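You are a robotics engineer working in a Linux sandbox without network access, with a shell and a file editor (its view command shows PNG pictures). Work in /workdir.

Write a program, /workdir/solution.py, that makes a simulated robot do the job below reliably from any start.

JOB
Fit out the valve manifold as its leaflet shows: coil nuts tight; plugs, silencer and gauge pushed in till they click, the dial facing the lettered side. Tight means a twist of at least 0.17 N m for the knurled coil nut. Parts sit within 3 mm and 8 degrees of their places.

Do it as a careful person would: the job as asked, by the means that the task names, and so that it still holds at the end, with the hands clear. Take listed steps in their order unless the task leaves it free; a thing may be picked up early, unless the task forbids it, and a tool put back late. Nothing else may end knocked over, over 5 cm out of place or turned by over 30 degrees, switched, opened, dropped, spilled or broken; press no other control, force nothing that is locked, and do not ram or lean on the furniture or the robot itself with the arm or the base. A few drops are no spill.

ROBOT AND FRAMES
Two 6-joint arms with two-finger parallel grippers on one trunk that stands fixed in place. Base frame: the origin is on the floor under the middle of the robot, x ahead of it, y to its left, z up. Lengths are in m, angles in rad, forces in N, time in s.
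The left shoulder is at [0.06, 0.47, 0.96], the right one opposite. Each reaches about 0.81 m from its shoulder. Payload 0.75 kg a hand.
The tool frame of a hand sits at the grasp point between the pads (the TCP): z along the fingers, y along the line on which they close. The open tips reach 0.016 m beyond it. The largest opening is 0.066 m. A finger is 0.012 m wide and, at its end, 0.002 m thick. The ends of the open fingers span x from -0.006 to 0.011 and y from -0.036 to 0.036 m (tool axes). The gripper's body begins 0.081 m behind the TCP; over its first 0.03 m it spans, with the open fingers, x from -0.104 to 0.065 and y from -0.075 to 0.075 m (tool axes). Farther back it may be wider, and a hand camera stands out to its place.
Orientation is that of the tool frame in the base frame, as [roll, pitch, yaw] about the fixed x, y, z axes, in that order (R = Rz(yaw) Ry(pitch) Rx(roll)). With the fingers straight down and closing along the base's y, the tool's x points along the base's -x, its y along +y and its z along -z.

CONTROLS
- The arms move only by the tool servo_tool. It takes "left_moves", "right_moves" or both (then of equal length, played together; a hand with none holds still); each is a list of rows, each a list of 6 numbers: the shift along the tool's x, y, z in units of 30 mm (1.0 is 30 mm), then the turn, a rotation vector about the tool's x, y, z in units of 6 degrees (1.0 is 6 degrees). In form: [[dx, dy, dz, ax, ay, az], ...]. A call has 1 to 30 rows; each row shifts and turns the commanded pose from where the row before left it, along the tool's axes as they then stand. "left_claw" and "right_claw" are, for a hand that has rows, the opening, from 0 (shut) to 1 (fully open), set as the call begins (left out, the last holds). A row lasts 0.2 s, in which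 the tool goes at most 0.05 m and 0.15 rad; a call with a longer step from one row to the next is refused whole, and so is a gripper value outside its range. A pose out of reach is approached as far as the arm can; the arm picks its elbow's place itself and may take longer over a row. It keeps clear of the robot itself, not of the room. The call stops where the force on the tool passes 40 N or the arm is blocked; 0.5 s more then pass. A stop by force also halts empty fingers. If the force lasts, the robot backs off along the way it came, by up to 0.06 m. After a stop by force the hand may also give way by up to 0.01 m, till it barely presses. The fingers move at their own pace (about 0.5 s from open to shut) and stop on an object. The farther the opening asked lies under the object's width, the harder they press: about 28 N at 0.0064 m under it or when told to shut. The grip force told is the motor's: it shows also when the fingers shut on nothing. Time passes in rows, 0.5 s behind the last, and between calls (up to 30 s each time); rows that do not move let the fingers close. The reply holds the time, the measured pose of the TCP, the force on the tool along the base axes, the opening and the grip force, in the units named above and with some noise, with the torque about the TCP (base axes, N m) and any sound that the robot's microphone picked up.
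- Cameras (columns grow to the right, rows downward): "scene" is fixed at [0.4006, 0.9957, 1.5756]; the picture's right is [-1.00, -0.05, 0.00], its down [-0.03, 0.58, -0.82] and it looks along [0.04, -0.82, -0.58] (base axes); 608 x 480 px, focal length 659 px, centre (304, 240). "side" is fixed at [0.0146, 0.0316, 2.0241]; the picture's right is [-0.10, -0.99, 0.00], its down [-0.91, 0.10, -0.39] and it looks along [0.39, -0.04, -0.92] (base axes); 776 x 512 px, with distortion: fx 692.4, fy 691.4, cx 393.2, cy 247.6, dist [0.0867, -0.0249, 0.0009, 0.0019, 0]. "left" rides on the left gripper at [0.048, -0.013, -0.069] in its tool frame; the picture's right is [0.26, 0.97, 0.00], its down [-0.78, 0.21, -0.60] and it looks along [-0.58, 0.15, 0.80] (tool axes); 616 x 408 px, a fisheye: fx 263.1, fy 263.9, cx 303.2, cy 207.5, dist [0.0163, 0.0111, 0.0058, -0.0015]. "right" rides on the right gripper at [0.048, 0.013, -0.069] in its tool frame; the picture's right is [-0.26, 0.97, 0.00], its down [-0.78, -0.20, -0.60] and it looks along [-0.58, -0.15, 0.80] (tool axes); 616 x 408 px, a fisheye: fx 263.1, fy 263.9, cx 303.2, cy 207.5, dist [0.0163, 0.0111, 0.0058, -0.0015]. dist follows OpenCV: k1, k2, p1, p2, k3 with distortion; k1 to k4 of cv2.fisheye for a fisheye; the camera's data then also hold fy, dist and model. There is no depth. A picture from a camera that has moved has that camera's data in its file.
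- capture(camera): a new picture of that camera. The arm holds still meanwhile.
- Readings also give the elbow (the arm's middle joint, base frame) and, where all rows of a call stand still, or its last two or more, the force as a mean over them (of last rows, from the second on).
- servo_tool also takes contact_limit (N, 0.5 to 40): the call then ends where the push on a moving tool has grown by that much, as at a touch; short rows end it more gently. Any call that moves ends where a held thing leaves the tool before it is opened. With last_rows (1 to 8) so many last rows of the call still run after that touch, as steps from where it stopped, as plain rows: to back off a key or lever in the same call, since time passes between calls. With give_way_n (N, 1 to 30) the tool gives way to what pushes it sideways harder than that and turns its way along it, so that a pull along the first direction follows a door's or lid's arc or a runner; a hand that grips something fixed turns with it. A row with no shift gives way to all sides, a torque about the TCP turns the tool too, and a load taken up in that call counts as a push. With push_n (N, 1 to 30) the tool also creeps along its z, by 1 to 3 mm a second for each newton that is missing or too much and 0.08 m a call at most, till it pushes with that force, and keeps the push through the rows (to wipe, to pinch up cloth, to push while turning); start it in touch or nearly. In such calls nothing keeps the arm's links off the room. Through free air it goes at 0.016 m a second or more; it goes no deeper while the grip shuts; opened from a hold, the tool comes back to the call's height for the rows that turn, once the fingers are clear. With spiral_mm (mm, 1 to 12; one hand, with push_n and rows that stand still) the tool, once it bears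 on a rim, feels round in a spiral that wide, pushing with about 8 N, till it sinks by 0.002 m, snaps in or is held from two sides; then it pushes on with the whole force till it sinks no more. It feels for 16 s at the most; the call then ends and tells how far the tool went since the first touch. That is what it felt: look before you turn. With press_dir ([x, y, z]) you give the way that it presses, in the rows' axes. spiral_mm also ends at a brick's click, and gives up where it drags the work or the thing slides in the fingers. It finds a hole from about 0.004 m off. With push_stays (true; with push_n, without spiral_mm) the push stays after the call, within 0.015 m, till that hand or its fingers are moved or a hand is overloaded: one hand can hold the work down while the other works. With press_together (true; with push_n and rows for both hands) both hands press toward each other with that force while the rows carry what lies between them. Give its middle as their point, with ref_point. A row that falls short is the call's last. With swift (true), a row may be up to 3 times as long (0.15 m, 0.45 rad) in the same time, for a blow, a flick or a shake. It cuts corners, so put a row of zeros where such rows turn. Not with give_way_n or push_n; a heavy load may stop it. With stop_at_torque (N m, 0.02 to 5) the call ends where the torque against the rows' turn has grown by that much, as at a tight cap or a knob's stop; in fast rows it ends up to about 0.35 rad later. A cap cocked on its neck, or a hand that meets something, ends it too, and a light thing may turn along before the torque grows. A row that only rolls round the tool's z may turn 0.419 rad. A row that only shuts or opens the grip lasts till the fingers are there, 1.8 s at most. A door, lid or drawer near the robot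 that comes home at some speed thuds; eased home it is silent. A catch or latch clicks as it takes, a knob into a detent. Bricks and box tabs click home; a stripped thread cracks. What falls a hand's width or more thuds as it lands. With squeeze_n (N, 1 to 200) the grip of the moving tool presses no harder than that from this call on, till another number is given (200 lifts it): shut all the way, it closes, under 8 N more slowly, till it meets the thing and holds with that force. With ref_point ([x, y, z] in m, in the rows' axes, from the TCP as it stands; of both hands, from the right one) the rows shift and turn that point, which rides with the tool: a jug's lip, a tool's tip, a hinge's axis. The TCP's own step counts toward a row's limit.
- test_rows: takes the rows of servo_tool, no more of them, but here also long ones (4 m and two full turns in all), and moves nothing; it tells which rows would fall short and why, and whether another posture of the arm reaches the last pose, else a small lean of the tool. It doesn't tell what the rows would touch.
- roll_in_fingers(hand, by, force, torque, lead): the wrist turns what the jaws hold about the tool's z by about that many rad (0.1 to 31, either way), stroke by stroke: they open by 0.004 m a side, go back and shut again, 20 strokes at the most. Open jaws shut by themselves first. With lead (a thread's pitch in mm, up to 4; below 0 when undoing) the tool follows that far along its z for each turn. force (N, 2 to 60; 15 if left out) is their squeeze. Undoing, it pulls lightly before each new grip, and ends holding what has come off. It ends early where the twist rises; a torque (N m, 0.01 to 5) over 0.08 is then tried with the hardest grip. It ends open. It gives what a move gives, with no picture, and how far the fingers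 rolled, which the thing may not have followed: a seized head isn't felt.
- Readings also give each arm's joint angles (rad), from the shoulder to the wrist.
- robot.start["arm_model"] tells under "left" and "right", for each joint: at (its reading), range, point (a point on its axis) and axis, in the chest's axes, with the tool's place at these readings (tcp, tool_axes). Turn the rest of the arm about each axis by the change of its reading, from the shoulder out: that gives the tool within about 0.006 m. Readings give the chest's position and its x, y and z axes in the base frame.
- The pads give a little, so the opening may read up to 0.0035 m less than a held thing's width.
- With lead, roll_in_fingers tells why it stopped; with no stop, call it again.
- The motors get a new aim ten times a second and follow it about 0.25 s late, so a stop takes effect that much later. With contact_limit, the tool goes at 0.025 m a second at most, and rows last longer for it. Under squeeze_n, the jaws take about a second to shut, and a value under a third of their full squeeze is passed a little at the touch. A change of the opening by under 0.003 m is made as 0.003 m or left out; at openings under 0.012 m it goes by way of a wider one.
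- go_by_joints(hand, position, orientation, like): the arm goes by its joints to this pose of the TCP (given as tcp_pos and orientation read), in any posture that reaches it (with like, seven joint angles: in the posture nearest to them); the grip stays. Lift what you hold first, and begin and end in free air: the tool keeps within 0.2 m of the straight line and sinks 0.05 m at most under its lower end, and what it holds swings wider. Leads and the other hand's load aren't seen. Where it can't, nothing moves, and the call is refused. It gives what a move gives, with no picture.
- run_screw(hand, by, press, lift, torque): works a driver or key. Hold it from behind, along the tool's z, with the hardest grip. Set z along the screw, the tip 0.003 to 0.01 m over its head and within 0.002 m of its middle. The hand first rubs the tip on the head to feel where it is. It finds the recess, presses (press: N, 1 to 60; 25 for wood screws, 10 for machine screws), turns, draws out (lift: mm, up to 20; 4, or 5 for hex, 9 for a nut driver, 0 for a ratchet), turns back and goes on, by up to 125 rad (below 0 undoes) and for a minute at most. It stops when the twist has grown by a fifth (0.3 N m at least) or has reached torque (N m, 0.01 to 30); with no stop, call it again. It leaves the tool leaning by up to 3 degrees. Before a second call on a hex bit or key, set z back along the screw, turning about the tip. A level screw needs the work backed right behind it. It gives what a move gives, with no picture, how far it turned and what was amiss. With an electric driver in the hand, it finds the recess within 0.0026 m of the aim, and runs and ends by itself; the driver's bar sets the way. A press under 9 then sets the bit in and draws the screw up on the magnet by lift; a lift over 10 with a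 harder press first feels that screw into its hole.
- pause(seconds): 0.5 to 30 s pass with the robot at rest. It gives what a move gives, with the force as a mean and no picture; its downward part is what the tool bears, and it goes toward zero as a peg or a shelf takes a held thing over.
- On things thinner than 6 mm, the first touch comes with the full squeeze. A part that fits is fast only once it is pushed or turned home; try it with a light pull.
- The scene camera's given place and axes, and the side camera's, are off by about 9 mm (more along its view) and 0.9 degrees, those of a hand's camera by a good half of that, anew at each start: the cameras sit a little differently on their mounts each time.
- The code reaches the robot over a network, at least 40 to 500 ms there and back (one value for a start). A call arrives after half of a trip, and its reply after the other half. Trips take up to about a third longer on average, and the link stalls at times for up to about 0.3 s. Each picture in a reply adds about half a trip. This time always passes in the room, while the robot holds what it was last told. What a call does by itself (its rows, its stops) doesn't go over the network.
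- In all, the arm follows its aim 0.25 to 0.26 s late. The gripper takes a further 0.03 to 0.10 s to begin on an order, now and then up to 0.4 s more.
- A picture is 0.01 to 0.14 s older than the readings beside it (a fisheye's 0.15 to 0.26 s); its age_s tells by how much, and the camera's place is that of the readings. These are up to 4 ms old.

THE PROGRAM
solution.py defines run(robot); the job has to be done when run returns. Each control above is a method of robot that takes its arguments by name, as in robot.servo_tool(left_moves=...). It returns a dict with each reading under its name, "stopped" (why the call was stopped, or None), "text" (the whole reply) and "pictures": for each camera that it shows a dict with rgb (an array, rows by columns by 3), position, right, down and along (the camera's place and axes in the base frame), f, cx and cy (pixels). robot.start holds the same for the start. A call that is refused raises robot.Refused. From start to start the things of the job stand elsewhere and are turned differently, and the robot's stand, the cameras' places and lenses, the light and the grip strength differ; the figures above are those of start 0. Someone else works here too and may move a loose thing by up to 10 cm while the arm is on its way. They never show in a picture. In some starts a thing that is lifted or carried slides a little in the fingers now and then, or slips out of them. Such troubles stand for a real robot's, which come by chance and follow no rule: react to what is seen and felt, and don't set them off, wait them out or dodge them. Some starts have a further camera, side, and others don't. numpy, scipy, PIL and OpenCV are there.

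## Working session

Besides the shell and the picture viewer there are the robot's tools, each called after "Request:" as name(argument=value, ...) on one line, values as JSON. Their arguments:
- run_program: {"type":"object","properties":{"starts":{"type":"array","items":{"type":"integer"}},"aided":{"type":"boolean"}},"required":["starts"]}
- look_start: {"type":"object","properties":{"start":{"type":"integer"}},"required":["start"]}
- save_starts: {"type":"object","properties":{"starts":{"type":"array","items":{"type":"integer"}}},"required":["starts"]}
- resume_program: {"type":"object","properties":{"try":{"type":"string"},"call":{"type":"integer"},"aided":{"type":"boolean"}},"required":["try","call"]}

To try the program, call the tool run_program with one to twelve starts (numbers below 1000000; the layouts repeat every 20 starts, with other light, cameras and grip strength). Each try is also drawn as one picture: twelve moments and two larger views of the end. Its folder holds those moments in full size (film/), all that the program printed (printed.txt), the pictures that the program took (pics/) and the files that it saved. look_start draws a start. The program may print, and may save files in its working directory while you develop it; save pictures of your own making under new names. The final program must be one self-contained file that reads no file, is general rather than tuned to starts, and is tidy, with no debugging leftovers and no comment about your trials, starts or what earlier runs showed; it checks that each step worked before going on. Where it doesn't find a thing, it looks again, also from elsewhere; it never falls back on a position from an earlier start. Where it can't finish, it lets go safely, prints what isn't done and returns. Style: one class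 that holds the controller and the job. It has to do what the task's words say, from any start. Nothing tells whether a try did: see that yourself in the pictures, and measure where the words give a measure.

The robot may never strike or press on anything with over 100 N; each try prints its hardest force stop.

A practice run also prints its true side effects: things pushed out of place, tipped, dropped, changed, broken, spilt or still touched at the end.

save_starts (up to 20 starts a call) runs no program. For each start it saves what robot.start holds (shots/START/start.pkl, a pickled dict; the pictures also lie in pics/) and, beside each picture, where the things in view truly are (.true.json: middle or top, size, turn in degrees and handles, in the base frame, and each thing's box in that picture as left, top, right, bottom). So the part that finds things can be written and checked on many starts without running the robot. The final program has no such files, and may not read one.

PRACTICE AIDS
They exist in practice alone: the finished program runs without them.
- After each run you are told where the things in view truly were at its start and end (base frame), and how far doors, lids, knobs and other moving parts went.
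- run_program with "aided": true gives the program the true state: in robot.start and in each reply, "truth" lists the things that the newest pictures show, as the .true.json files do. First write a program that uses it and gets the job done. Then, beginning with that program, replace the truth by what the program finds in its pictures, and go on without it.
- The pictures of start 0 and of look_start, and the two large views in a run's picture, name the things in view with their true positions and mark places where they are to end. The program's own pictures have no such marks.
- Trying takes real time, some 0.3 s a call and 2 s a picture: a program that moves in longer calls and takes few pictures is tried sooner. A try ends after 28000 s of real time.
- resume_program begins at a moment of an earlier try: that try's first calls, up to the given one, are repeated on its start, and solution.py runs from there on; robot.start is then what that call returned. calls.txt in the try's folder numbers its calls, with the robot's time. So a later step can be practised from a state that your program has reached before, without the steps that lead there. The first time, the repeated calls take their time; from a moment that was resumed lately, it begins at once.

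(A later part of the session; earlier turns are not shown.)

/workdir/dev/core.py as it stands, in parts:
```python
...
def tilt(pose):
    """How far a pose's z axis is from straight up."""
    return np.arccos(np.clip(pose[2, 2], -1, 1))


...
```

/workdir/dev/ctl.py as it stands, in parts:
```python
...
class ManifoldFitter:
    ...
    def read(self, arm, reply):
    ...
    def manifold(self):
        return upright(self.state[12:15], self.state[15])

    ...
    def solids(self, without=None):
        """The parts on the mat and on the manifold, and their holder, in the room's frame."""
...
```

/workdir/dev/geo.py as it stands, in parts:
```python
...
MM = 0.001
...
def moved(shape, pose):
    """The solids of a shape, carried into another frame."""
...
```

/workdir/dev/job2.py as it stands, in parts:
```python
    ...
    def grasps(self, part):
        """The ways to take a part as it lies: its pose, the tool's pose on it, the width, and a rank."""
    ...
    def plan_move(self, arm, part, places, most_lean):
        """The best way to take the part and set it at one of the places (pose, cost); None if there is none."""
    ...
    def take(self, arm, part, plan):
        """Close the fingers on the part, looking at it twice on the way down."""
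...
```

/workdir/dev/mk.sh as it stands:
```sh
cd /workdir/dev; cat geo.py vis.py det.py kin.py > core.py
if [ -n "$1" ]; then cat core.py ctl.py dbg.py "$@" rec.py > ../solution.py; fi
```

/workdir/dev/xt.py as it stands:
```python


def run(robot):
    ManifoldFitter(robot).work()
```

```bash
cd /workdir/dev; cat det.py kin.py ctl.py
```

```text
# ---------------------------------------------------------------- finding things in a whole picture

def blue_spots(view):
    """The middles of the blue patches in a picture, largest first."""
    red, green, blue = cv2.split(cv2.GaussianBlur(view.rgb, (0, 0), 1.0))
    mask = (blue - red > 0.33 * blue + 6) & (blue > 1.05 * green)
    _, _, stats, _ = cv2.connectedComponentsWithStats(mask.astype(np.uint8))
    stats = sorted((s for s in stats[1:] if s[4] >= 8), key=lambda s: -s[4])[:14]
    return np.array([s[:2] + (s[2:4] - 1) / 2 for s in stats]).reshape(-1, 2)


def find_manifold(view, camera, shape, covers=()):
    """The manifold's pose in the camera's frame, from its row of blue rings; None if it isn't there."""
    spots = blue_spots(view)
    if len(spots) < 3:
        return None
    rings = np.array([(x, y, PORT_TOP) for x, y, _ in PORTS.values()]) * MM
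    sights = rays(view, spots) @ camera[:3, :3].T
    below = np.flatnonzero(sights[:, 2] < -0.15)
    guesses = []
    for i, j in permutations(below, 2):
        first, last = sights[i] / -sights[i, 2], sights[j] / -sights[j, 2]
        for a, b in ((0, 3), (0, 2), (1, 3)):
            height = (rings[a, 1] - rings[b, 1]) / np.linalg.norm(first - last)
            pose = upright((0, 0, 0), np.arctan2(*(first - last)[1::-1]) - np.pi / 2)
            pose[:3, 3] = camera[:3, 3] + height * first - apply(pose, rings[a])
            pose = inverse(camera) @ pose
            expected = project(view, apply(pose, rings))
            misses = np.linalg.norm(expected[:, None] - spots, axis=2).min(1) / np.linalg.norm(spots[i] - spots[j])
            if np.sum(misses < 0.06) >= 3 and 0.04 < height < 1.6:
                guesses.append((np.minimum(misses, 0.06).sum(), pose))
    best = None
    for _, pose in sorted(guesses, key=lambda guess: guess[0])[:4]:
        pivot = frame(rings.mean(0))
        leans = [pose @ pivot @ frame(axes=turn([0, a * DEG, 0])) @ inverse(pivot) for a in (-6, -3, 0, 3, 6)]
        fit = locate(view, shape, pose, spread(15, 5), covers, radius=6, variants=leans)
        fit = refine(view, shape, fit.pose, pose, spread(15, 5), covers)
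        if best is None or fit.support > best.support:
            best = fit
        if best.support > 0.75:
            break
    return best if best is not None and best.support > 0.55 else None


def tint_mask(view, tint):
    """How much each pixel looks like the tint, from 0 to 1."""
    red, green, blue = cv2.split(cv2.GaussianBlur(view.rgb, (0, 0), 1.0) + 4)
    if tint == RED:
        share = (1 - np.maximum(green, blue) / red - 0.25) / 0.2
    elif tint == BRASS:
        share = np.minimum((1 - blue / green - 0.1) / 0.15, (red / green - 0.88) / 0.1)
        share = np.minimum(share, (green / red - 0.5) / 0.1)
    else:
        surround = cv2.medianBlur(np.clip(view.grey, 0, 255).astype(np.uint8), 151) + 4.0
        share = (0.7 - (view.grey + 4) / surround) / 0.2
        _, labels, stats, _ = cv2.connectedComponentsWithStats((share < 0).astype(np.uint8), connectivity=4)
        share[(labels > 0) & (stats[labels, 4] < 2500)] = 1
    return np.clip(share, 0, 1)


def likely_spots(view, kind, level, covers):
    """Where, with its middle at that level, patches of the part's colour and size would put it."""
    pixels = np.stack(np.meshgrid(np.arange(0, view.size[0], 2), np.arange(0, view.size[1], 2)), -1)
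    sights = rays(view, pixels)
    reach = (view.pose[2, 3] - level) / np.maximum(-sights @ view.pose[2, :3], 1e-3)
    radius = view.focal[0] * kind.radius / np.maximum(reach, 0.03)
    mask = tint_mask(view, kind.tint)

    def ring(share):
        spots = [(pixels + share * radius[..., None] * [np.cos(a), np.sin(a)]).astype(np.float32)
                 for a in np.arange(12) * np.pi / 6]
        return np.mean([cv2.remap(mask, spot, None, cv2.INTER_LINEAR) for spot in spots], 0)

    scores = cv2.GaussianBlur((ring(0.5) + 2 * ring(0.85)) / 3 - 0.7 * ring(1.7), (0, 0), 1.5)
    scores[(reach > 2.0) | (radius < 4) | ~in_picture(view, pixels, 12)] = 0
    rows, columns = np.nonzero((scores >= cv2.dilate(scores, np.ones((9, 9), np.uint8))) & (scores > 0.15))
    order = np.argsort(-scores[rows, columns])
    points = (sights * reach[..., None])[rows, columns][order]
    points = points[~hidden(covers, np.zeros(3), points, 1.0 * MM)]
    return apply(view.pose, points)


def fit_part(view, shape, guesses, shift, angle, covers, radius=12):
    """Fit a part near the best of some guesses. These, and the doubts (mm, degrees), are in the room's axes."""
    variants = [inverse(view.pose) @ guess for guess in guesses]
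    found = [match + (pose,) for pose in variants for match in slide(view, shape, pose, radius, covers, 2)]
    fits = []
    for _, pose, variant in sorted(found, key=lambda match: -match[0])[:3 + len(guesses) // 12]:
        axes = np.kron(np.eye(2), (view.pose @ variant)[:3, :3])
        fits.append(refine(view, shape, pose, variant, axes.T @ spread(shift, angle) @ axes, covers))
    best = max(fits, key=lambda fit: fit.support * fit.count ** 0.25, default=None)
    if best is None or best.count < 20:
        return Record(pose=guesses[0], support=0.0, count=0)
    best.pose = view.pose @ best.pose
    return best


# ---------------------------------------------------------------- the arms

JOINTS = [0, 1, 3, 4, 5, 6]  # the third listed joint never turns
DOWN = np.diag([-1.0, 1.0, -1.0])
TIP = 16.6 * MM  # from the TCP to the fingertips
STRAIGHT_ELBOW = 0.21
SOFTNESS = np.array([6.4, 3, 2.4, 13, 13, 60]) / 1000  # of each joint, in rad per N m
OPEN = 66 * MM
CLEAR = 0.14  # a height over the mat at which the TCP passes over everything
SLIDING_FORCE = 19.0
STROKE = 2.9  # how far the last joint turns to either side
PITCH = 1.25 * MM
TIGHT = 0.22  # N m: the twist asked for, and what the joint's friction may add to its reading
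WORK_AREA = (0.2, 0.42)  # how far from the manifold, in x and y, its parts are looked for


def forward(arm, joints):
    """The tool's pose at these joint angles, and its motion for each joint."""
    pose, points, axes = np.eye(4), [], []
    for point, axis, angle in zip(arm.points, arm.axes, joints - arm.zero):
        points.append(apply(pose, point))
        axes.append(pose[:3, :3] @ axis)
        rotation = turn(axis * angle)
        pose = pose @ frame(point - rotation @ point, rotation)
    pose = pose @ arm.tool
    return pose, np.hstack([np.cross(axes, pose[:3, 3] - points), axes]).T


def solve(arm, goal, joints):
    """Joint angles near the given ones that reach the goal; None if there are none."""
    joints = np.array(joints, float)
    for _ in range(40):
        pose, rates = forward(arm, joints)
        miss = np.r_[goal[:3, 3] - pose[:3, 3], turn_of(goal[:3, :3] @ pose[:3, :3].T)]
        if np.abs(miss).max() < 1e-6:
            return joints
        step = np.linalg.solve(rates.T @ rates + 1e-6 * np.eye(6), rates.T @ miss)
        joints += step / max(1, np.abs(step[:5]).max() / 0.4)
        joints[2] = max(joints[2], STRAIGHT_ELBOW)
    return None


def bearing(arm, point):
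    """The direction from the shoulder to a point, seen from above."""
    return np.arctan2(point[1] - arm.points[0, 1], point[0] - arm.points[0, 0])


def play(arm, joints):
    """How far the command runs ahead of each joint when that turns backward and forward."""
    reach = np.linalg.norm((forward(arm, joints)[0][:3, 3] - arm.points[0])[:2])
    return MM * np.array([[-2.5, -63 * reach, -6, -4.5, -6, -4.5], [2.5, 15 * reach, 9, 2.5, 1, 4.5]])


def rows_for(arm, aims):
    """The rows that take the arm's command through these joint angles, each with the angles it leads to."""
    commanded, rows = forward(arm, arm.aim)[0], []
    for aim in aims:
        aim = np.r_[aim[:2], max(aim[2], STRAIGHT_ELBOW), aim[3:]]
        step = step_of(inverse(commanded) @ forward(arm, aim)[0])
        count = int(max(np.linalg.norm(step[:3]) / 0.045, np.linalg.norm(step[3:]) / 0.14)) + 1
        for share in np.arange(1, count + 1) / count:
            part = inverse(nudge(step * (share - 1 / count))) @ nudge(step * share)
            rows.append(((step_of(part) / np.repeat([30 * MM, 6 * DEG], 3)).tolist(), aim))
        commanded = commanded @ nudge(step)
    return rows


def hand_axes(yaw, lean=0.0):
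    """Fingers down with the camera looking along yaw, then leant so that they point that way."""
    return turn([0, 0, yaw]) @ turn([0, -lean, 0]) @ DOWN


class Trouble(Exception):
    """A step did not go as it should."""


class ManifoldFitter:
    """Drives the two arms by what their cameras see, and fits out the manifold."""

    def __init__(self, robot):
        self.robot = robot
        self.arms = [self.make_arm(name, index) for index, name in enumerate(("left", "right"))]
        self.body = manifold_shape()
        self.seats, self.fitted = leaflet(), []
        self.loose, self.holder_spots = [], []
        self.home = self.lost_at = None
        # What is estimated: six joint offsets for each arm, then the manifold's x, y, z and yaw.
        self.state = np.zeros(16)
        self.doubt = np.diag(np.r_[np.tile([0.015, 0.015, 0.02, 0.05, 0.05, 0.07], 2), 0.1, 0.1, 0.1, 0.5] ** 2)

    # ------------------------------------------------------------ readings

    def make_arm(self, name, index):
        start = self.robot.start
        model, chest = start["arm_model"][name], frame(start["chest position"], np.array(start["chest axes"]).T)
        arm = Record(
            name=name, offsets=slice(6 * index, 6 * index + 6), zero=np.array(model["at"])[JOINTS],
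            limits=np.array(model["range"])[JOINTS].T, points=apply(chest, model["point"])[JOINTS],
            axes=unit(np.array(model["axis"])[JOINTS] @ chest[:3, :3].T),
            tool=chest @ frame(model["tcp"], Rotation.from_matrix(np.array(model["tool_axes"]).T).as_matrix()),
            straining=False, held=None)
        self.read(arm, start)
        arm.aim = arm.joints
        arm.parked = forward(arm, arm.joints)[0]
        # The tool's pose in the frame of its camera.
        arm.mount = inverse(make_view(start["pictures"][name]).pose) @ arm.parked
        arm.mount_doubt = spread((4, 4, 6), 0.4)
        return arm

    def read(self, arm, reply):
        axes = Rotation.from_euler("xyz", reply[arm.name + "_orientation"]).as_matrix()
        joints = np.array(reply[arm.name + "_joint angles"])[JOINTS]
        exact = solve(arm, frame(reply[arm.name + "_tcp_pos"], axes), joints)
        arm.joints = joints if exact is None else exact
        arm.opening = reply[arm.name + "_gripper_width"]
        arm.force = np.array(reply[arm.name + "_wrist_force"])
        arm.torque = np.array(reply[arm.name + "_wrist_torque"])

    def pose(self, arm):
        """Where the tool truly is, as far as the joint offsets are known."""
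        return forward(arm, arm.joints + self.state[arm.offsets])[0]

    def manifold(self):
        return upright(self.state[12:15], self.state[15])

    # ------------------------------------------------------------ motion

    def order(self, control, **arguments):
        """Make one call, and keep track of where each arm's command now lies."""
        reply = getattr(self.robot, control)(**arguments)
        for arm in self.arms:
            self.read(arm, reply)
            if reply["stopped"] and arm.name + "_moves" in arguments:
                arm.aim = arm.joints
            elif not arm.straining:
                arm.aim = arm.joints + np.clip(arm.aim - arm.joints, *play(arm, arm.joints))
        self.note_call(control, arguments, reply)
        for arm in self.arms:
            if arm.held is not None and arm.opening < 6 * MM:
                name, self.lost_at, arm.held = arm.held.kind.name, self.pose(arm)[:3, 3], None
                raise Trouble("the %s slipped out of the fingers" % name)
        return reply

    def joints_for(self, arm, goal, margin=0.06):
        """The joint readings that put the tool at the goal; None if it is out of easy reach."""
        swing = bearing(arm, goal[:3, 3]) - bearing(arm, arm.tool[:3, 3])
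        seed = np.array([arm.zero[0] + arm.axes[0, 2] * swing, 0.6, 1.1, 0, 1.3, 0])
        seed[5] = turn_of(forward(arm, seed)[0][:3, :3].T @ goal[:3, :3])[2]
        joints = solve(arm, goal, seed)
        if joints is None:
            return None
        joints -= self.state[arm.offsets]
        joints[5] = wrap(joints[5])
        inside = np.all((joints > arm.limits[0] + margin) & (joints < arm.limits[1] - margin))
        return joints if inside and joints[2] > STRAIGHT_ELBOW + margin else None

    def reach(self, arm, goal):
        joints = self.joints_for(arm, goal, margin=0.02)
        if joints is None:
            raise Trouble("a place is out of the %s arm's reach" % arm.name)
        return joints

    def path(self, arm, goals, stride):
        """Joint readings along straight lines through the goals."""
        offsets, path = self.state[arm.offsets], [arm.joints]
        for goal in goals:
            first, last = path[-1], self.reach(arm, goal)
            origin = forward(arm, first + offsets)[0][:3, 3]
            count = int(max(np.linalg.norm(goal[:3, 3] - origin) / stride, np.abs(last - first).max() / 0.12)) + 1
            for share in np.arange(1, count + 1) / count:
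                seed = first + share * (last - first) + offsets
                between = frame(origin + share * (goal[:3, 3] - origin), forward(arm, seed)[0][:3, :3])
                joints = solve(arm, between, seed)
                path.append((seed if joints is None else joints) - offsets)
        return path[1:]

    def drive(self, *plans, rest=0, **options):
        """Lead the commands of one or both arms through lists of joint angles. Returns the last reply."""
        tracks = [(arm, rows_for(arm, aims)) for arm, aims in plans]
        length = max(len(rows) for _, rows in tracks) + rest
        for first in range(0, length, 30):
            for arm, rows in tracks:
                some = (rows + [([0.0] * 6, rows[-1][1])] * length)[first:min(first + 30, length)]
                options[arm.name + "_moves"], arm.aim = [row for row, _ in some], some[-1][1]
            reply = self.order("servo_tool", **options)
            if reply["stopped"]:
                break
        return reply

    def move(self, arm, *goals, stride=0.025, **options):
        """Go through the goals, with each joint's command led by its play. Returns the last reply."""
        joints, slack, aims = arm.joints, arm.aim - arm.joints, []
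        for following in self.path(arm, goals, stride):
            low, high = play(arm, following)
            change = following - joints
            slack = np.where(change > 1e-3, high, np.where(change < -1e-3, low, np.clip(slack, low, high)))
            joints = np.where(np.abs(change) > 1e-3, following, joints)
            aims.append(following + slack)
        return self.drive((arm, aims), **options)

    def go(self, arm, *goals, **options):
        """A move through free air."""
        reply = self.move(arm, *goals, **options)
        if reply["stopped"]:
            raise Trouble("the %s arm was stopped: %s" % (arm.name, reply["stopped"]))

    def settle(self, arm, goal, tolerance=0.5 * MM, tries=4):
        """Go to the goal, and again until the readings agree with it."""
        for _ in range(tries):
            miss = step_of(inverse(goal) @ self.pose(arm))
            self.note("settle", miss[:3] / MM, miss[3:] / DEG)
            if max(np.linalg.norm(miss[:2]), abs(miss[2]) / 3, 0.04 * np.linalg.norm(miss[3:])) < tolerance:
                return
            self.go(arm, goal, rest=1)

    def grip(self, arm, opening, rows=2, **options):
        claw = float(np.clip(opening / OPEN, 0, 1))
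        options.update({arm.name + "_moves": [[0.0] * 6] * rows, arm.name + "_claw": claw})
        return self.order("servo_tool", **options)

    def travel(self, arm, goal, opening=None):
        """Rise above everything on the mat, cross over and come down to the goal."""
        level, here = self.state[14] + CLEAR, self.pose(arm)
        corners = [raised(pose, level - pose[2, 3]) for pose in (here, goal) if pose[2, 3] < level]
        claw = {} if opening is None else {arm.name + "_claw": float(min(opening / OPEN, 1))}
        self.go(arm, *corners, goal, rest=1, **claw)

    # ------------------------------------------------------------ seeing

    def look(self, arm):
        """A picture from the hand, with the camera's true pose and what the hand hides."""
        view = make_view(self.robot.capture(camera=arm.name)["pictures"][arm.name])
        self.place_view(arm, view)
        self.note_view(arm, view)
        return view

    def place_view(self, arm, view):
        view.pose = self.pose(arm) @ inverse(arm.mount)
        view.covers = moved(finger_shape(arm.opening), arm.mount)

    def learn_mount(self, arm, view):
        """Find where the camera sits on the hand, from the outline of the fingers."""
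        variants = [frame((0, 0, depth * MM)) @ arm.mount for depth in range(-16, 17, 4)]
        fit = locate(view, finger_shape(arm.opening), arm.mount, arm.mount_doubt, radius=30, variants=variants, tries=3)
        self.note("mount", fit.support, step_of(inverse(arm.mount) @ fit.pose) * 1000)
        if fit.support > 0.6:
            arm.mount, arm.mount_doubt = fit.pose, fit.covariance + spread(0.3, 0.02)
            self.place_view(arm, view)
        return fit.support > 0.6

    def solids(self, without=None):
        """The parts on the mat and on the manifold, and their holder, in the room's frame."""
        placed = [(part.kind, part.pose) for part in self.loose if part is not without]
        placed += [(seat.kind, self.manifold() @ seat.pose) for seat in self.fitted]
        solids = [solid for kind, pose in placed for solid in moved(kind.shape, pose)]
        if self.holder_spots:
            low, high = np.min(self.holder_spots, 0) / MM, np.max(self.holder_spots, 0) / MM
            solids.append(box((low[0] - 25, high[0] + 25), (low[1] - 28, high[1] + 28),
                              (low[2] - 20, low[2] - 3), UNSEEN, spacing=10))
        return solids

    def covers(self, arm, view, without=None):
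        """Everything that may hide a part from the camera, in the camera's frame."""
        return view.covers + moved(self.solids(without) + moved(self.body, self.manifold()), inverse(view.pose))

    def see_manifold(self, arm, view):
        """The manifold's pose as this picture shows it, or None. It also improves the estimates."""
        covers = view.covers + moved(self.solids(), inverse(view.pose))
        if arm.held is not None:
            covers += moved(arm.held.kind.shape, arm.mount @ arm.held.pose)
        guess = inverse(view.pose) @ self.manifold()
        fit = locate(view, self.body, guess, spread(8, 2), covers, radius=16)
        fit = refine(view, self.body, fit.pose, guess, spread(8, 2), covers, reaches=(3, 2))
        if fit.support < 0.65:
            found = find_manifold(view, view.pose, self.body, view.covers)
            if found is not None:
                found = refine(view, self.body, found.pose, found.pose, spread(8, 2), covers)
                fit = max(fit, found, key=lambda f: f.support)
        self.note_fit("manifold", view, self.body, fit.pose, covers, fit)
        if fit.support < 0.55 or fit.count < 100:
            return None
        self.absorb(arm, arm.mount, fit)
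        self.place_view(arm, view)
        return view.pose @ fit.pose

    def absorb(self, arm, mount, fit):
        """A Kalman step on the joint offsets and the manifold's place, from one sight of it."""
        sight, prior = inverse(mount) @ fit.pose, self.state.copy()

        def miss(state):
            tool = forward(arm, arm.joints + state[arm.offsets])[0]
            return step_of(inverse(upright(state[12:15], state[15])) @ tool @ sight)

        lever = np.stack([step_of(inverse(sight) @ nudge(1e-6 * e) @ sight) for e in np.eye(6)], 1) / 1e-6
        noise = 4 * fit.covariance + lever @ spread(1.0, 0.25) @ lever.T
        loose = np.diag(np.r_[np.zeros(12), 0.05, 0.05, 0, 0.3] ** 2)
        for doubt in (self.doubt, self.doubt + loose):
            state = prior
            for _ in range(3):
                rates = np.stack([miss(state + 1e-6 * e) - miss(state) for e in np.eye(16)], 1) / 1e-6
                surprise = rates @ (state - prior) - miss(state)
                weight = np.linalg.inv(rates @ doubt @ rates.T + noise)
                gain = doubt @ rates.T @ weight
                state = prior + gain @ surprise
            self.note("absorb", surprise @ weight @ surprise, state[arm.offsets] * 1000, state[12:] * 1000)
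            if surprise @ weight @ surprise < 25:
                self.state, self.doubt = state, doubt - gain @ rates @ doubt
                return
```

```bash
cd /workdir/dev; cat job1.py; cat t2.py
```

```text
    # ------------------------------------------------------------ finding the manifold

    def viewpoints(self, arm, centre):
        """Tool poses from which the hand's camera has a place on the mat in view."""
        toward, side = bearing(arm, centre), np.sign(arm.points[0, 1])
        for back, across, height, yaw, lean in ((0.09, 0, 0.19, 0, 18), (0.15, 0.06, 0.15, -35, 5),
                                                (0.06, -0.05, 0.17, 30, 25), (0.07, 0, 0.15, 0, 25)):
            for more in np.arange(0, 0.3, 0.02):
                pose = frame(centre + turn([0, 0, toward]) @ [-back - more, across * side, height],
                             hand_axes(toward + side * yaw * DEG, lean * DEG + more))
                if self.joints_for(arm, pose, margin=0.2) is not None:
                    yield pose
                    break

    def survey(self, arm):
        """Look at the manifold from several sides, to learn the errors of the arm and its camera."""
        sights = 0
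        for pose in self.viewpoints(arm, self.state[12:15].copy()):
            self.travel(arm, pose)
            view = self.look(arm)
            self.learn_mount(arm, view)
            sights += self.see_manifold(arm, view) is not None
        if sights < 2:
            raise Trouble("the %s hand's camera doesn't find the manifold" % arm.name)

    def sight_manifold(self, arm):
        """The manifold as the hand sees it from here, or else from higher up."""
        seen = self.see_manifold(arm, self.look(arm))
        for pose in self.viewpoints(arm, self.state[12:15].copy()) if seen is None else ():
            self.travel(arm, pose)
            if self.see_manifold(arm, self.look(arm)) is not None:
                return None
        if seen is None:
            raise Trouble("the manifold is not to be seen")
        return seen

    def park(self, arm):
        side = np.sign(arm.points[0, 1])
        self.travel(arm, frame([0.36, side * 0.42, self.state[14] + 0.25], DOWN))

    # ------------------------------------------------------------ sliding the manifold

    def expect_manifold(self, pose):
        """The manifold has been moved, to about this pose."""
        self.state[[12, 13, 15]] = pose[0, 3], pose[1, 3], heading(pose)
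        self.doubt += np.diag(np.r_[np.zeros(12), 0.02, 0.02, 0.0005, 0.1] ** 2)

    def haul(self, arms, start, end):
        """Take the manifold from one pose to another, leading the soft joints by the pull that it takes."""
        holds = [inverse(start) @ self.pose(arm) for arm in arms]
        way, swing = (end - start)[:2, 3], wrap(heading(end) - heading(start))
        pulls = [SLIDING_FORCE / len(arms) * np.r_[unit(way), 0] for _ in arms]
        count = int(np.linalg.norm(way) / 0.025) + 1
        for share in np.r_[0, 1:count + 1, count] / count:
            place = upright(start[:3, 3] + np.r_[share * way, 0], heading(start) + share * swing)
            plans, rates = [], []
            for arm, hold, pull in zip(arms, holds, pulls):
                joints = self.reach(arm, place @ hold)
                motion, (low, high) = forward(arm, joints)[1], play(arm, joints)
                lead = np.where(np.linalg.solve(motion, np.r_[way, 0, 0, 0, 0]) > 0, high, low)
                aim = joints + lead + SOFTNESS * (pull @ motion[:3])
                plans.append((arm, np.linspace(arm.aim, aim, 7)[1:]))
                rates.append(motion[:3])
                arm.straining = True
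            if self.drive(*plans)["stopped"]:
                break
            for arm, hold, pull, rate in zip(arms, holds, pulls, rates):
                if share == 0:
                    hold[:2, 3] = (inverse(start) @ self.pose(arm))[:2, 3]
                miss = (place @ hold - self.pose(arm))[:3, 3]
                miss[2] -= np.clip(miss[2], -2.5 * MM, 2.5 * MM)
                pull += 0.6 * np.linalg.solve(rate * SOFTNESS @ rate.T + 0.5 * MM * np.eye(3), miss)
                pull /= max(1, np.linalg.norm(pull) / (1.5 * SLIDING_FORCE))
                self.note('   miss', miss * 1000, 'pull', pull, 'dz', (place @ hold - self.pose(arm))[2, 3] * 1000)
        for arm in arms:
            arm.straining = False
        self.drive(*[(arm, np.linspace(arm.aim, arm.joints + play(arm, arm.joints).mean(0), 4)[1:]) for arm in arms])
        shift = np.mean([self.pose(arm) - start @ hold for arm, hold in zip(arms, holds)], 0)[:3, 3]
        self.expect_manifold(frame(shift) @ start)

    def hover(self, arm, hold):
        """Bring the hand before a place on the manifold. Returns the manifold as the hand sees it."""
        for _ in range(4):
            goal = self.manifold() @ hold @ frame((0, 0, -40 * MM))
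            if np.linalg.norm((goal - self.pose(arm))[:3, 3]) > 15 * MM:
                self.travel(arm, goal)
            seen = self.sight_manifold(arm)
            if seen is not None and np.linalg.norm((seen @ hold - self.pose(arm))[:3, 3]) < 60 * MM:
                return seen
        raise Trouble("the %s hand can't get to the manifold" % arm.name)

    def lies_at(self, goal):
        miss = step_of(inverse(goal) @ self.manifold())
        self.note('slide miss', miss * 1000)
        return np.abs(miss[:2]).max() < 8 * MM and abs(miss[5]) < 5 * DEG

    def slide_manifold(self, *goals, pushing=False):
        """Slide the manifold through these poses with both hands: by the fitting at either end,
        or pushing with the fingers astride its two near corners."""
        if pushing:
            opening, holds = 24 * MM, [frame(np.array([-55, side * 93, 37]) * MM,
                                             hand_axes(-side * np.pi / 4, 35 * DEG)) for side in (1, -1)]
        else:
            opening, holds = 34 * MM, [frame(np.array([x, y + side * 3, 60]) * MM, hand_axes(-side * np.pi / 2, 35 * DEG))
                                       for (x, y, _), side in ((PORTS["P"], 1), (PORTS["R"], -1))]
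        goals = list(goals)
        for _ in range(4):
            sights = []
            for arm, hold in zip(self.arms, holds):
                self.grip(arm, opening)
                sights.append(self.hover(arm, hold))
                if self.lies_at(goals[-1]) and len(sights) == 1:
                    return
            for arm, hold, seen in zip(self.arms, holds, sights):
                self.go(arm, seen @ hold @ frame((0, 0, -15 * MM)), seen @ hold, stride=0.008)
                if not pushing:
                    self.grip(arm, 0)
            while pushing or all(12 * MM < arm.opening < 23 * MM for arm in self.arms):
                self.haul(self.arms, self.manifold(), goals[0])
                if len(goals) == 1 or np.linalg.norm((goals[0] - self.manifold())[:2, 3]) > 15 * MM:
                    break
                goals.pop(0)
            for arm in self.arms:
                self.grip(arm, opening)
                self.go(arm, self.pose(arm) @ frame((0, 0, -40 * MM)))
        raise Trouble("the manifold doesn't slide to its place")
import time,pickle,numpy as np
exec(open('../solution.py').read().split('import pickle, traceback')[0])
np.set_printoptions(precision=2,suppress=True,linewidth=170)
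class R: pass
r=R(); r.start=pickle.load(open('../shots/6/start.pkl','rb'))
F=ManifoldFitter(r); left,right=F.arms
z=0.748
F.home=upright((.55,-.03,z),0)
def part(k,x,y,yaw=0): return Record(kind=k,pose=upright((x,y,z+k.waits),yaw*DEG))
F.loose=[part(COIL,.57,.26,70),part(COIL,.57,.194,-8),part(COIL,.57,.128,-80)]+[part(NUT,.49,y) for y in(.26,.194,.128)]+[part(PLUG,.52,-.21),part(PLUG,.52,-.29),part(SILENCER,.59,-.29),part(GAUGE,.59,-.21)]
F.holder_spots=[p.pose[:3,3] for p in F.loose[6:]]
if __name__=='__main__':
  for i,seat in enumerate(F.seats):
    arm=left if i<6 else right
    F.state[12:]=(.405,.07,z,0) if i<6 else (.425,-.065,z,0)
    kind=seat.kind; p=min([p for p in F.loose if p.kind is kind],key=lambda part: np.linalg.norm(part.pose[:2, 3] - F.state[12:14]))
    t=time.time()
    turns = np.arange(24) * 15 * DEG if kind.round else (0,)
    plan=F.plan_move(arm,p,[(F.manifold() @ seat.pose @ upright((0, 0, 0), yaw), 0) for yaw in turns],(3 if kind is NUT else 52)*DEG)
    print(seat.name,p.pose[:2,3],'%.1fs'%(time.time()-t),plan and ('cost %.1f lean %.0f rank %d'%(plan.cost,180-tilt(plan.grasp)/DEG,plan.rank),F.joints_for(arm,plan.pose@plan.grasp),F.joints_for(arm,plan.end@plan.grasp),plan.grasp[:3,3]*1000))
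    F.loose=[q for q in F.loose if q is not p]; F.fitted.append(seat)
    if i in(5,9):
        for holds,op in (([frame(np.array([-55, side * 93, 37]) * MM,hand_axes(-side * np.pi / 4, 35 * DEG)) for side in (1, -1)],24),([frame(np.array([x, y + side * 3, 60]) * MM, hand_axes(-side * np.pi / 2, 35 * DEG)) for (x, y, _), side in ((PORTS["P"], 1), (PORTS["R"], -1))],34)):
            print('  slide clearance',[round(1000*clearance(moved(hand_shape(op*MM),F.manifold()@h),F.solids()),1) for h in holds])
```

```bash
cd /workdir/dev; cat job2.py
```

```text
    # ------------------------------------------------------------ finding the parts

    def missing(self, kind):
        """How many parts of this kind are neither fitted nor known to lie somewhere."""
        return kind.count - sum(thing.kind is kind for thing in self.fitted + self.loose)

    def surface(self, point):
        """The height of what a part would lie on there."""
        x, y, _ = np.abs(apply(inverse(self.manifold()), point)) / MM
        if x < 48 and y < 88:
            return self.state[14] + BLOCK_TOP * MM
        near = [spot[2] for spot in self.holder_spots if np.abs(point - spot)[:2].max() < 40 * MM]
        return near[0] if near else self.state[14]

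    def guesses(self, view, kind, spot, fallen):
        """The poses that a part seen at a spot may have: as it waits to be fitted, or as it may have fallen."""
        yaws = np.arange(24) * 15 * DEG
        if not fallen:
            foot = np.r_[spot[:2], self.state[14] + kind.waits]
            return [upright(foot, yaw) for yaw in yaws[:1 if kind.round else None]]
        sight = (spot - view.pose[:3, 3]) / (spot - view.pose[:3, 3])[2]
        for height in (BLOCK_TOP * MM, PLUG.waits, 0):
            foot = spot + height * sight
            foot[2] = self.surface(foot)
            if foot[2] > self.state[14] + height - 8 * MM:
                break
        return [resting(kind, rest, foot, yaw) for rest in kind.rests
                for yaw in yaws[:1 if kind.round and abs(rest[2, 2]) > 0.9 else None]]

    def spot_parts(self, arm, view, kind, fallen):
        """Note the parts of this kind that a picture shows."""
        covers = self.covers(arm, view)
        middle = kind.radius if fallen else kind.waits + max(kind.height - kind.radius, kind.height / 2)
        spots = likely_spots(view, kind, self.state[14] + middle, covers)
        for spot in [spot for spot in spots if np.all(np.abs(spot - self.home[:3, 3])[:2] < WORK_AREA)][:6]:
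            if self.missing(kind) > 0:
                doubts = ((15, 15, 8), (4, 4, 15)) if fallen else ((15, 15, 2), (1, 1, 15))
                shape = kind.whole if fallen else kind.shape
                fit = fit_part(view, shape, self.guesses(view, kind, spot, fallen), *doubts, covers)
                self.note('spot', kind.name, fallen, fit.pose[:3, 3] * 1000, tilt(fit.pose) / DEG, fit.support, fit.count)
                apart = all(np.linalg.norm((fit.pose - part.pose)[:3, 3]) > 12 * MM for part in self.loose)
                if fit.support > 0.7 and apart:
                    self.note_fit(kind.name, view, shape, inverse(view.pose) @ fit.pose, covers, fit)
                    self.loose.append(Record(kind=kind, pose=fit.pose))
                    covers = self.covers(arm, view)
                    if kind.tube and not fallen:
                        self.holder_spots.append(fit.pose[:3, 3])

    def find_part(self, arm, kind):
        """The nearest loose part of this kind. While some are missing, the hand looks over the mat."""
        side = np.sign(arm.points[0, 1])
        places = [self.home[:3, 3] + (x, side * y, 0) for x, y in ((0, 0.22), (-0.03, 0.1), (-0.1, 0.28), (0.08, 0.2))]
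        if self.lost_at is not None:
            places.insert(0, np.r_[self.lost_at[:2], self.state[14]])
        lookouts = [pose for poses in zip(*[self.viewpoints(arm, place) for place in places]) for pose in poses]
        for index, pose in enumerate(lookouts[:10]):
            if self.missing(kind) > 0:
                self.travel(arm, pose, OPEN)
                view = self.look(arm)
                for other in (PLUG, SILENCER, GAUGE) if kind.tube else (COIL, NUT):
                    self.spot_parts(arm, view, other, fallen=False)
                if index or self.lost_at is not None:
                    self.spot_parts(arm, view, kind, fallen=True)
        self.lost_at = None
        parts = [part for part in self.loose if part.kind is kind]
        if not parts:
            raise Trouble("no %s is to be seen" % kind.name)
        return min(parts, key=lambda part: np.linalg.norm(part.pose[:2, 3] - self.state[12:14]))

    def sight_part(self, arm, part):
        """Look at a loose part from close by. Returns whether it is still there."""
        view, kind = self.look(arm), part.kind
        covers = self.covers(arm, view, part)
        standing = tilt(part.pose) < 4 * DEG
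        shape = kind.shape if standing else kind.whole
        fit = fit_part(view, shape, [part.pose], (6, 6, 3), (0.7, 0.7, 6) if standing else (3, 3, 6), covers, radius=24)
        self.note_fit(kind.name, view, shape, inverse(view.pose) @ fit.pose, covers, fit)
        if fit.support > 0.55:
            part.pose = untwisted(fit.pose, part.pose) if kind.round else fit.pose
        return fit.support > 0.55

    def sight_held(self, arm, view):
        """Find how the part sits in the fingers. It may have slid along them, or turned between them."""
        kind, held = arm.held.kind, arm.held
        from_tool = Record(**{**vars(view), "pose": inverse(arm.mount)})
        guesses = [frame((0, 0, depth * MM)) @ held.pose for depth in (0, 5)]
        fit = fit_part(from_tool, kind.whole, guesses, (3, 0.4, 3), (0.5, 4, 0.5), view.covers, radius=16)
        self.note_fit('held ' + kind.name, view, kind.whole, arm.mount @ fit.pose, view.covers, fit)
        self.note('   held change', step_of(inverse(held.pose) @ fit.pose) / np.repeat([MM, DEG], 3))
        if fit.support > 0.5:
            held.pose = fit.pose
        return fit.support > 0.5

    # ------------------------------------------------------------ taking and carrying a part

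    def ease(self, arm, tool, opening, obstacles):
        """What it costs to have the hand there: infinite if it can't get there or touches something."""
        joints = self.joints_for(arm, tool, margin=0.12)
        if joints is None or self.joints_for(arm, raised(tool, self.state[14] + CLEAR - tool[2, 3]), 0.03) is None:
            return np.inf
        hand = moved(hand_shape(opening), tool)
        gap = min(clearance(hand, obstacles, 8 * MM), lowest(hand[-2:], np.eye(4)) - self.state[14])
        cost = abs(joints[5]) + 2 * abs(joints[3]) + 15 * (np.pi - tilt(tool)) + (8 * MM - gap) / MM
        return cost if gap > 1.5 * MM else np.inf

    def grasps(self, part):
        """The ways to take a part as it lies: its pose, the tool's pose on it, the width, and a rank."""
        kind, standing = part.kind, tilt(part.pose) < 30 * DEG
        floor = lowest(kind.shape, part.pose)
        poses = [part.pose]
        if kind.round and abs(part.pose[2, 2]) > 0.7:
            poses = [part.pose @ upright((0, 0, 0), yaw) for yaw in np.arange(24) * 15 * DEG]
        elif kind.round:
            level = np.arctan2(part.pose[2, 1], part.pose[2, 0])
            poses = [part.pose @ upright((0, 0, 0), level + yaw) for yaw in (0, np.pi)]
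        for pose in poses:
            for rank, (yaw, offset, width) in enumerate(kind.grips):
                for lean in np.arange(-180, 180, 10) * DEG:
                    tool = pose @ frame((offset, 0, kind.waist), hand_axes(yaw, lean)) @ frame((0, 0, 5 * MM - TIP))
                    if tilt(tool) > 135 * DEG and abs(tool[2, 1]) < 0.4:
                        corner = apply(tool, np.array([[-6, 0, 16.6], [11, 0, 16.6]]) * MM)[:, 2].min()
                        tool = raised(tool, max(floor + (3 if standing else 1) * MM - corner, 0))
                        yield Record(pose=pose, grasp=inverse(pose) @ tool, width=width, rank=rank)

    def plan_move(self, arm, part, places, most_lean):
        """The best way to take the part and set it at one of the places (pose, cost); None if there is none."""
        obstacles, best = self.solids(part) + moved(self.body, self.manifold()), None
        for way in sorted(self.grasps(part), key=lambda way: -tilt(way.pose @ way.grasp)):
            least = way.rank + 15 * (np.pi - tilt(way.pose @ way.grasp))
            ends = [(cost + 15 * (np.pi - tilt(place @ way.grasp)), cost, place) for place, cost in places
                    if np.pi - tilt(place @ way.grasp) < most_lean]
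            if not ends or best is not None and least + min(end[0] for end in ends) >= best.cost:
                continue
            start = way.rank + self.ease(arm, way.pose @ way.grasp, way.width + 14 * MM, obstacles)
            for least, cost, place in sorted(ends, key=lambda end: end[0]):
                if start + least < (np.inf if best is None else best.cost - 0.5):
                    cost += start + self.ease(arm, place @ way.grasp, way.width + 8 * MM, obstacles)
                    if cost < (np.inf if best is None else best.cost):
                        best = Record(cost=cost, end=place, **vars(way))
        return best

    def take(self, arm, part, plan):
        """Close the fingers on the part, looking at it twice on the way down."""
        kind, part.pose = part.kind, plan.pose
        tool = part.pose @ plan.grasp
        above = -lowest(kind.shape, frame(axes=DOWN) @ part.pose) - tool[2, 3] + TIP + 8 * MM
        self.travel(arm, raised(tool, above + 10 * MM), plan.width + 14 * MM)
        there = self.sight_part(arm, part)
        if there:
            tool = part.pose @ plan.grasp
            self.go(arm, raised(tool, above), stride=0.007)
            self.move(arm, raised(tool, 1.5 * MM), stride=0.005, contact_limit=12, rest=1)
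            there = self.sight_part(arm, part)
            miss = step_of(inverse(part.pose @ plan.grasp) @ self.pose(arm))
            self.note('   pick miss', miss / np.repeat([MM, DEG], 3))
            if there and np.abs(miss[:3]).max() > 6 * MM:
                raise Trouble("the fingers didn't get round the %s" % kind.name)
        self.loose = [other for other in self.loose if other is not part]
        if there:
            self.grip(arm, 0, rows=4)
        if not there or abs(arm.opening + 1 * MM - plan.width) > 4 * MM:
            self.lost_at = part.pose[:3, 3]
            raise Trouble("the %s isn't where it was" % kind.name)
        pose = inverse(self.pose(arm)) @ part.pose
        pose[1, 3] = inverse(plan.grasp)[1, 3]
        arm.held = Record(kind=kind, pose=pose, width=plan.width)

    def rise(self, arm, height=45 * MM):
        self.go(arm, raised(self.pose(arm), 15 * MM), raised(self.pose(arm), height), stride=0.012)

    def held_at(self, arm, place):
        """Where the held part is, seen from a place."""
        return step_of(inverse(place) @ self.pose(arm) @ arm.held.pose)

    def touch_down(self, arm, place, depth=8 * MM):
        """Lower the held part until it bears on something. Returns how high over the place that is."""
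        self.move(arm, raised(place, -depth) @ inverse(arm.held.pose), stride=0.004, contact_limit=6)
        self.note('   touch', self.held_at(arm, place) / np.repeat([MM, DEG], 3))
        return (self.pose(arm) @ arm.held.pose - place)[2, 3]

    def release(self, arm):
        width, arm.held = arm.held.width, None
        self.grip(arm, width + 16 * MM)
        self.rise(arm)

    def free_places(self, arm, kind):
        """Poses on the mat beside the manifold, each with a cost: the handier for fitting, the lower."""
        side, places = np.sign(arm.points[0, 1]), []
        spots = apply(self.manifold(), [(x, side * y, 0) for y in (0.18, 0.21) for x in (0.02, 0.05)])
        spot = max(spots, key=lambda spot: min([np.linalg.norm((part.pose[:3, 3] - spot)[:2])
                                                for part in self.loose] + [0.07]))
        for rest in kind.rests:
            for yaw in np.arange(12) * 30 * DEG:
                pose = resting(kind, rest, spot, yaw)
                lying = abs(pose[2, 2]) < 0.7
                turned = np.arctan2(-pose[1, 2], -pose[0, 2]) - bearing(arm, spot) if lying else yaw
                for spin in np.arange(4) * np.pi / 2 if kind.round and lying else (0,):
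                    places.append((pose @ upright((0, 0, 0), spin), 60 * tilt(pose) + 10 * abs(wrap(turned))))
        return places

    def put_down(self, arm, place):
        """Carry the held part to a place on the mat and leave it there."""
        self.travel(arm, raised(place, 25 * MM) @ inverse(arm.held.pose))
        self.sight_held(arm, self.look(arm))
        self.go(arm, raised(place, 12 * MM) @ inverse(arm.held.pose), stride=0.005)
        self.touch_down(arm, place, 14 * MM)
        self.lost_at = place[:3, 3]
        self.release(arm)

    # ------------------------------------------------------------ fitting a part

    def line_up(self, arm, seat, turned):
        """Hold the part just over where it first meets the manifold. Returns its place in the room."""
        kind, over = seat.kind, 9 * MM
        self.travel(arm, raised(self.manifold() @ turned, kind.meets + 18 * MM) @ inverse(arm.held.pose))
        for _ in range(5):
            view = self.look(arm)
            self.sight_held(arm, view)
            seen = self.see_manifold(arm, view)
            if seen is None:
                self.sight_manifold(arm)
                self.travel(arm, raised(self.manifold() @ turned, kind.meets + 18 * MM) @ inverse(arm.held.pose))
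                continue
            place = upright(apply(seen, turned[:3, 3]), heading(seen @ turned))
            miss = self.held_at(arm, place)
            self.note('   line', miss / np.repeat([MM, DEG], 3))
            if np.linalg.norm(miss[:2]) > 25 * MM:
                self.travel(arm, raised(place, kind.meets + 18 * MM) @ inverse(arm.held.pose))
                continue
            self.go(arm, raised(place, kind.meets + over) @ inverse(arm.held.pose), stride=0.004, rest=1)
            if over < 9 * MM and np.linalg.norm(self.held_at(arm, place)[:2]) < 1.5 * MM:
                self.note('   line', self.held_at(arm, place) / np.repeat([MM, DEG], 3))
                return place
            over = max(over - 4 * MM, 3 * MM)
        raise Trouble("the %s doesn't line up with its seat" % kind.name)

    def feel_in(self, arm, force, width):
        """Press the held part down and feel round for its hole. Returns the reply."""
        return self.order("servo_tool", push_n=force, spiral_mm=width, press_dir=(-self.pose(arm)[2, :3]).tolist(),
                          **{arm.name + "_moves": [[0.0] * 6] * 3})

    def slip_on(self, arm, place):
        """Let a coil down over its stem and between the two ribs."""
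        height = self.touch_down(arm, place)
        if height > 30 * MM:
            self.feel_in(arm, 8, 4)
        for swing in (0, 3, -3):
            if height > 2.2 * MM:
                height = self.touch_down(arm, place @ upright((0, 0, 0), swing * DEG))
        if height > 30 * MM:
            raise Trouble("the coil doesn't go over its stem")
        self.release(arm)

    def roll(self, arm, angle, pace=0.4, **options):
        """Turn the last joint alone, to this reading. Returns the reply."""
        count = int(abs(arm.aim[5] - angle) / pace) + 1
        rows = [[0, 0, 0, 0, 0, (arm.aim[5] - angle) / count / (6 * DEG)]] * count
        arm.aim = np.r_[arm.aim[:5], angle]
        return self.order("servo_tool", **{arm.name + "_moves": rows}, **options)

    def screw_on(self, arm, place):
        """Set a nut on its thread and turn it, stroke by stroke, until the twist shows that it is tight."""
        height = self.touch_down(arm, place)
        hold, width, arm.held = place @ inverse(arm.held.pose), arm.held.width, None
        for stroke in range(12):
            if self.roll(arm, -STROKE, stop_at_torque=0.15)["stopped"] and arm.joints[5] > 0.7 - STROKE:
                reply = self.roll(arm, arm.joints[5] - 0.6, pace=0.05, stop_at_torque=0.3)
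                self.note('   twist', arm.torque, reply.get(arm.name + '_mean force'))
                if -arm.torque[2] > TIGHT:
                    break
            if arm.opening < width - 6 * MM:
                raise Trouble("the coil nut came off its thread")
            self.grip(arm, width + 14 * MM)
            self.roll(arm, STROKE)
            joints = np.r_[self.reach(arm, raised(hold, max(height - stroke * PITCH, 0) / 2))[:5], STROKE]
            self.drive((arm, [joints + play(arm, joints).mean(0)]))
            self.grip(arm, 0)
        else:
            raise Trouble("the coil nut doesn't get tight")
        self.grip(arm, width + 16 * MM)
        self.rise(arm)

    def press(self, arm, force):
        """Push straight down, leading each soft joint by its share of the load, and ease off again."""
        start = arm.joints
        lead = SOFTNESS * (-force * forward(arm, start)[1][2]) + play(arm, start).mean(0)
        arm.straining = True
        try:
            heard = [self.drive((arm, np.linspace(arm.aim, start + lead, 8)[1:]), rest=1).get("heard")]
            heard.append(self.drive((arm, np.linspace(arm.aim, arm.joints, 4)[1:])).get("heard"))
        finally:
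            arm.straining = False
        return "snap" in str(heard)

    def push_in(self, arm, place):
        """Feel a tube end into its port and push it until it clicks."""
        clicked = "snap" in str(self.feel_in(arm, 12, 3).get("heard"))
        self.note('   felt', self.held_at(arm, place) / np.repeat([MM, DEG], 3))
        if not clicked and self.held_at(arm, place)[2] > 6 * MM:
            raise Trouble("the %s doesn't find its port" % arm.held.kind.name)
        for force in (20, 27, 34):
            clicked = clicked or self.press(arm, force)
            self.note('   pressed', self.held_at(arm, place) / np.repeat([MM, DEG], 3))
        self.release(arm)
        if not clicked:
            raise Trouble("no click")

    def inspect(self, arm, seat):
        """Look at a seat. Returns the part's pose as seen from there, or None if it shows no part."""
        view, kind = self.look(arm), seat.kind
        seen = self.see_manifold(arm, view)
        place = (self.manifold() if seen is None else seen) @ seat.pose
        covers = self.covers(arm, view)
        guesses = [raised(place, share * kind.meets) for share in (0, 0.3, 0.8)]
        fit = fit_part(view, kind.shape, guesses, (0.5, 0.5, 5), (1, 1, 8), covers)
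        self.note_fit('seated ' + kind.name, view, kind.shape, inverse(view.pose) @ fit.pose, covers, fit)
        self.note('SEATED', seat.name, step_of(inverse(place) @ fit.pose) / np.repeat([MM, DEG], 3))
        return inverse(place) @ fit.pose if fit.support > 0.55 else None

    def fit(self, arm, seat):
        """One attempt to get a part to its seat."""
        kind = seat.kind
        part = self.find_part(arm, kind)
        turns = np.arange(24) * 15 * DEG if kind.round else (0,)
        places = [(self.manifold() @ seat.pose @ upright((0, 0, 0), yaw), 0) for yaw in turns]
        plan = self.plan_move(arm, part, places, (3 if kind is NUT else 52) * DEG)
        direct = plan is not None
        plan = plan or self.plan_move(arm, part, self.free_places(arm, kind), 52 * DEG)
        if plan is None:
            raise Trouble("the %s lies where the hand can't take it" % kind.name)
        self.note('plan', direct, plan.cost, step_of(plan.grasp), plan.pose[:3, 3])
        turned = inverse(self.manifold()) @ plan.end
        self.take(arm, part, plan)
        self.rise(arm)
        if not direct:
            return self.put_down(arm, plan.end)
        place = self.line_up(arm, seat, turned)
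        (self.push_in if kind.tube else self.screw_on if kind is NUT else self.slip_on)(arm, place)
        found = self.inspect(arm, seat)
        if found is None:
            self.lost_at = place[:3, 3]
        elif found[2, 3] < 2.3 * MM and (kind.round or abs(heading(found)) < 5 * DEG):
            self.fitted.append(seat)
        else:
            self.loose.append(Record(kind=kind, pose=self.manifold() @ seat.pose @ found))

    def let_go(self, arm):
        """After a mishap: set down what the hand holds, open it and lift it clear."""
        if arm.held is not None:
            self.rise(arm)
            kind = arm.held.kind
            tools = [(self.ease(arm, pose @ inverse(arm.held.pose), arm.opening, self.solids()) + cost, pose)
                     for pose, cost in self.free_places(arm, kind)]
            self.put_down(arm, min(tools, key=lambda option: option[0])[1])
        else:
            self.grip(arm, min(arm.opening + 16 * MM, OPEN))
            self.rise(arm)

    def fill(self, arm, seats):
        """Fill the seats in their order, trying again where a part is moved, slips or doesn't go home."""
        for seat in seats:
            for _ in range(8):
                try:
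                    self.fit(arm, seat)
                except Trouble as trouble:
                    print("%s: %s" % (seat.name, trouble))
                    self.let_go(arm)
                if any(seat is other for other in self.fitted):
                    break
            else:
                raise Trouble("the %s isn't in place" % seat.name)
            self.checkpoint(seat.name.replace(' ', ''))

    # ------------------------------------------------------------ the job

    def find_work(self):
        """A first sight of the manifold: by the fixed cameras, or else by the hands'."""
        for name in ("scene", "side"):
            if name in self.robot.start["pictures"]:
                view = make_view(self.robot.start["pictures"][name])
                fit = find_manifold(view, view.pose, self.body)
                if fit is not None:
                    pose = view.pose @ fit.pose
                    self.state[12:] = np.r_[pose[:3, 3], heading(pose)]
                    return
        raise Trouble("the manifold is not to be seen")

    def work(self):
        left, right = self.arms
        self.find_work()
        for arm in self.arms:
            self.park(arm)
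            self.survey(arm)
            self.park(arm)
        self.home = self.manifold()
        self.checkpoint('a')
        _, y, z = self.home[:3, 3]
        self.slide_manifold(upright((0.405, y, z), 0), upright((0.405, 0.07, z), 0))
        self.park(right)
        self.checkpoint('L')
        self.fill(left, self.seats[:6])
        self.slide_manifold(upright((0.425, -0.065, z), 0))
        self.park(left)
        self.checkpoint('R')
        self.fill(right, self.seats[6:])
        self.slide_manifold(self.home, pushing=True)
        for arm in self.arms:
            self.park(arm)
```

```bash
cd /workdir/dev; python3 - <<'E'
s=open('job2.py').read()
old=s[s.index("    def plan_move("):s.index("    def take(")]
new='''    def plan_move(self, arm, part, places, most_lean):
        """The best way to take the part and set it at one of the places (pose, cost); None if there is none."""
        obstacles, best, known = self.solids(part) + moved(self.body, self.manifold()), None, {}

        def ease(tool, opening):
            key = np.rint(1e4 * tool).astype(int).tobytes()
            if key not in known:
                known[key] = self.ease(arm, tool, opening, obstacles)
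            return known[key]

        for way in sorted(self.grasps(part), key=lambda way: -tilt(way.pose @ way.grasp)):
            least = way.rank + 15 * (np.pi - tilt(way.pose @ way.grasp))
            ends = [(cost + 15 * (np.pi - tilt(place @ way.grasp)), cost, place) for place, cost in places
                    if np.pi - tilt(place @ way.grasp) < most_lean]
            if not ends or best is not None and least + min(end[0] for end in ends) >= best.cost - 0.5:
                continue
            start = way.rank + ease(way.pose @ way.grasp, way.width + 14 * MM)
            for least, cost, place in sorted(ends, key=lambda end: end[0]):
                if start + least < (np.inf if best is None else best.cost - 0.5):
                    cost += start + ease(place @ way.grasp, way.width + 8 * MM)
                    if cost < (np.inf if best is None else best.cost):
                        best = Record(cost=cost, end=place, **vars(way))
        return best

'''
s=s.replace(old,new)
open('job2.py','w').write(s)
E
sh mk.sh job1.py job2.py xt.py; python3 t2.py
```

```text
coil 1 [0.57 0.13] 0.8s ('cost 16.7 lean 20 rank 0', array([ 0.5 ,  1.  ,  0.92,  0.32,  1.02, -1.04]), array([ 1.  ,  0.84,  1.1 , -0.34,  1.04,  1.15]), array([-3.97,  0.  , 31.9 ]))
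coil 2 [0.57 0.19] 0.3s ('cost 3.9 lean 0 rank 0', array([0.5 , 1.05, 0.78, 0.  , 1.31, 0.36]), array([0.83, 0.82, 1.09, 0.  , 1.23, 0.83]), array([ 0. ,  0. , 32.6]))
coil 3 [0.57 0.26] 0.4s ('cost 5.1 lean 0 rank 0', array([0.39, 0.92, 1.04, 0.  , 1.18, 1.61]), array([0.75, 0.68, 1.36, 0.  , 1.11, 0.75]), array([ 0. ,  0. , 32.6]))
coil nut 1 [0.49 0.13] 2.3s ('cost 6.8 lean 0 rank 0', array([ 0.67,  0.93,  1.07, -0.  ,  1.14, -2.47]), array([ 0.89,  1.02,  0.63, -0.  ,  1.5 ,  0.11]), array([ 0. ,  0. , 19.6]))
coil nut 2 [0.49 0.19] 2.3s ('cost 4.3 lean 0 rank 0', array([ 0.57,  0.8 ,  1.33, -0.  ,  1.01,  0.05]), array([ 0.83,  0.79,  1.06, -0.  ,  1.29,  0.04]), array([ 0. ,  0. , 19.6]))
coil nut 3 [0.49 0.26] 2.2s ('cost 4.4 lean 0 rank 0', array([ 0.45,  0.71,  1.52, -0.  ,  0.92, -0.07]), array([ 0.75,  0.64,  1.33, -0.  ,  1.16, -0.03]), array([ 0. ,  0. , 19.6]))
  slide clearance [10.0, 10.0]
  slide clearance [np.float64(4.1), np.float64(4.1)]
plug in port A [ 0.52 -0.21] 2.0s ('cost 1.6 lean 0 rank 0', array([ 0.51,  0.82,  1.21,  0.  ,  1.11, -0.01]), array([0.9 , 0.81, 1.11, 0.  , 1.22, 0.11]), array([ 0. ,  0. , 22.1]))
plug in port B [ 0.52 -0.29] 2.3s ('cost 1.7 lean 0 rank 0', array([0.37, 0.71, 1.43, 0.  , 1.01, 0.11]), array([0.85, 0.69, 1.33, 0.  , 1.12, 0.06]), array([ 0. ,  0. , 22.1]))
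silencer in port R [ 0.59 -0.29] 0.5s ('cost 0.3 lean 0 rank 0', array([0.33, 0.93, 0.97, 0.  , 1.24, 0.06]), array([0.79, 0.59, 1.5 , 0.  , 1.05, 0.27]), array([ 0. ,  0. , 26.6]))
gauge in port P [ 0.59 -0.21] 0.1s ('cost 1.4 lean 0 rank 0', array([0.46, 1.09, 0.62, 0.  , 1.44, 0.45]), array([0.95, 0.97, 0.74, 0.  , 1.43, 0.95]), array([ 0. ,  0. , 39.6]))
  slide clearance [10.0, 10.0]
  slide clearance [np.float64(4.1), np.float64(4.1)]
```

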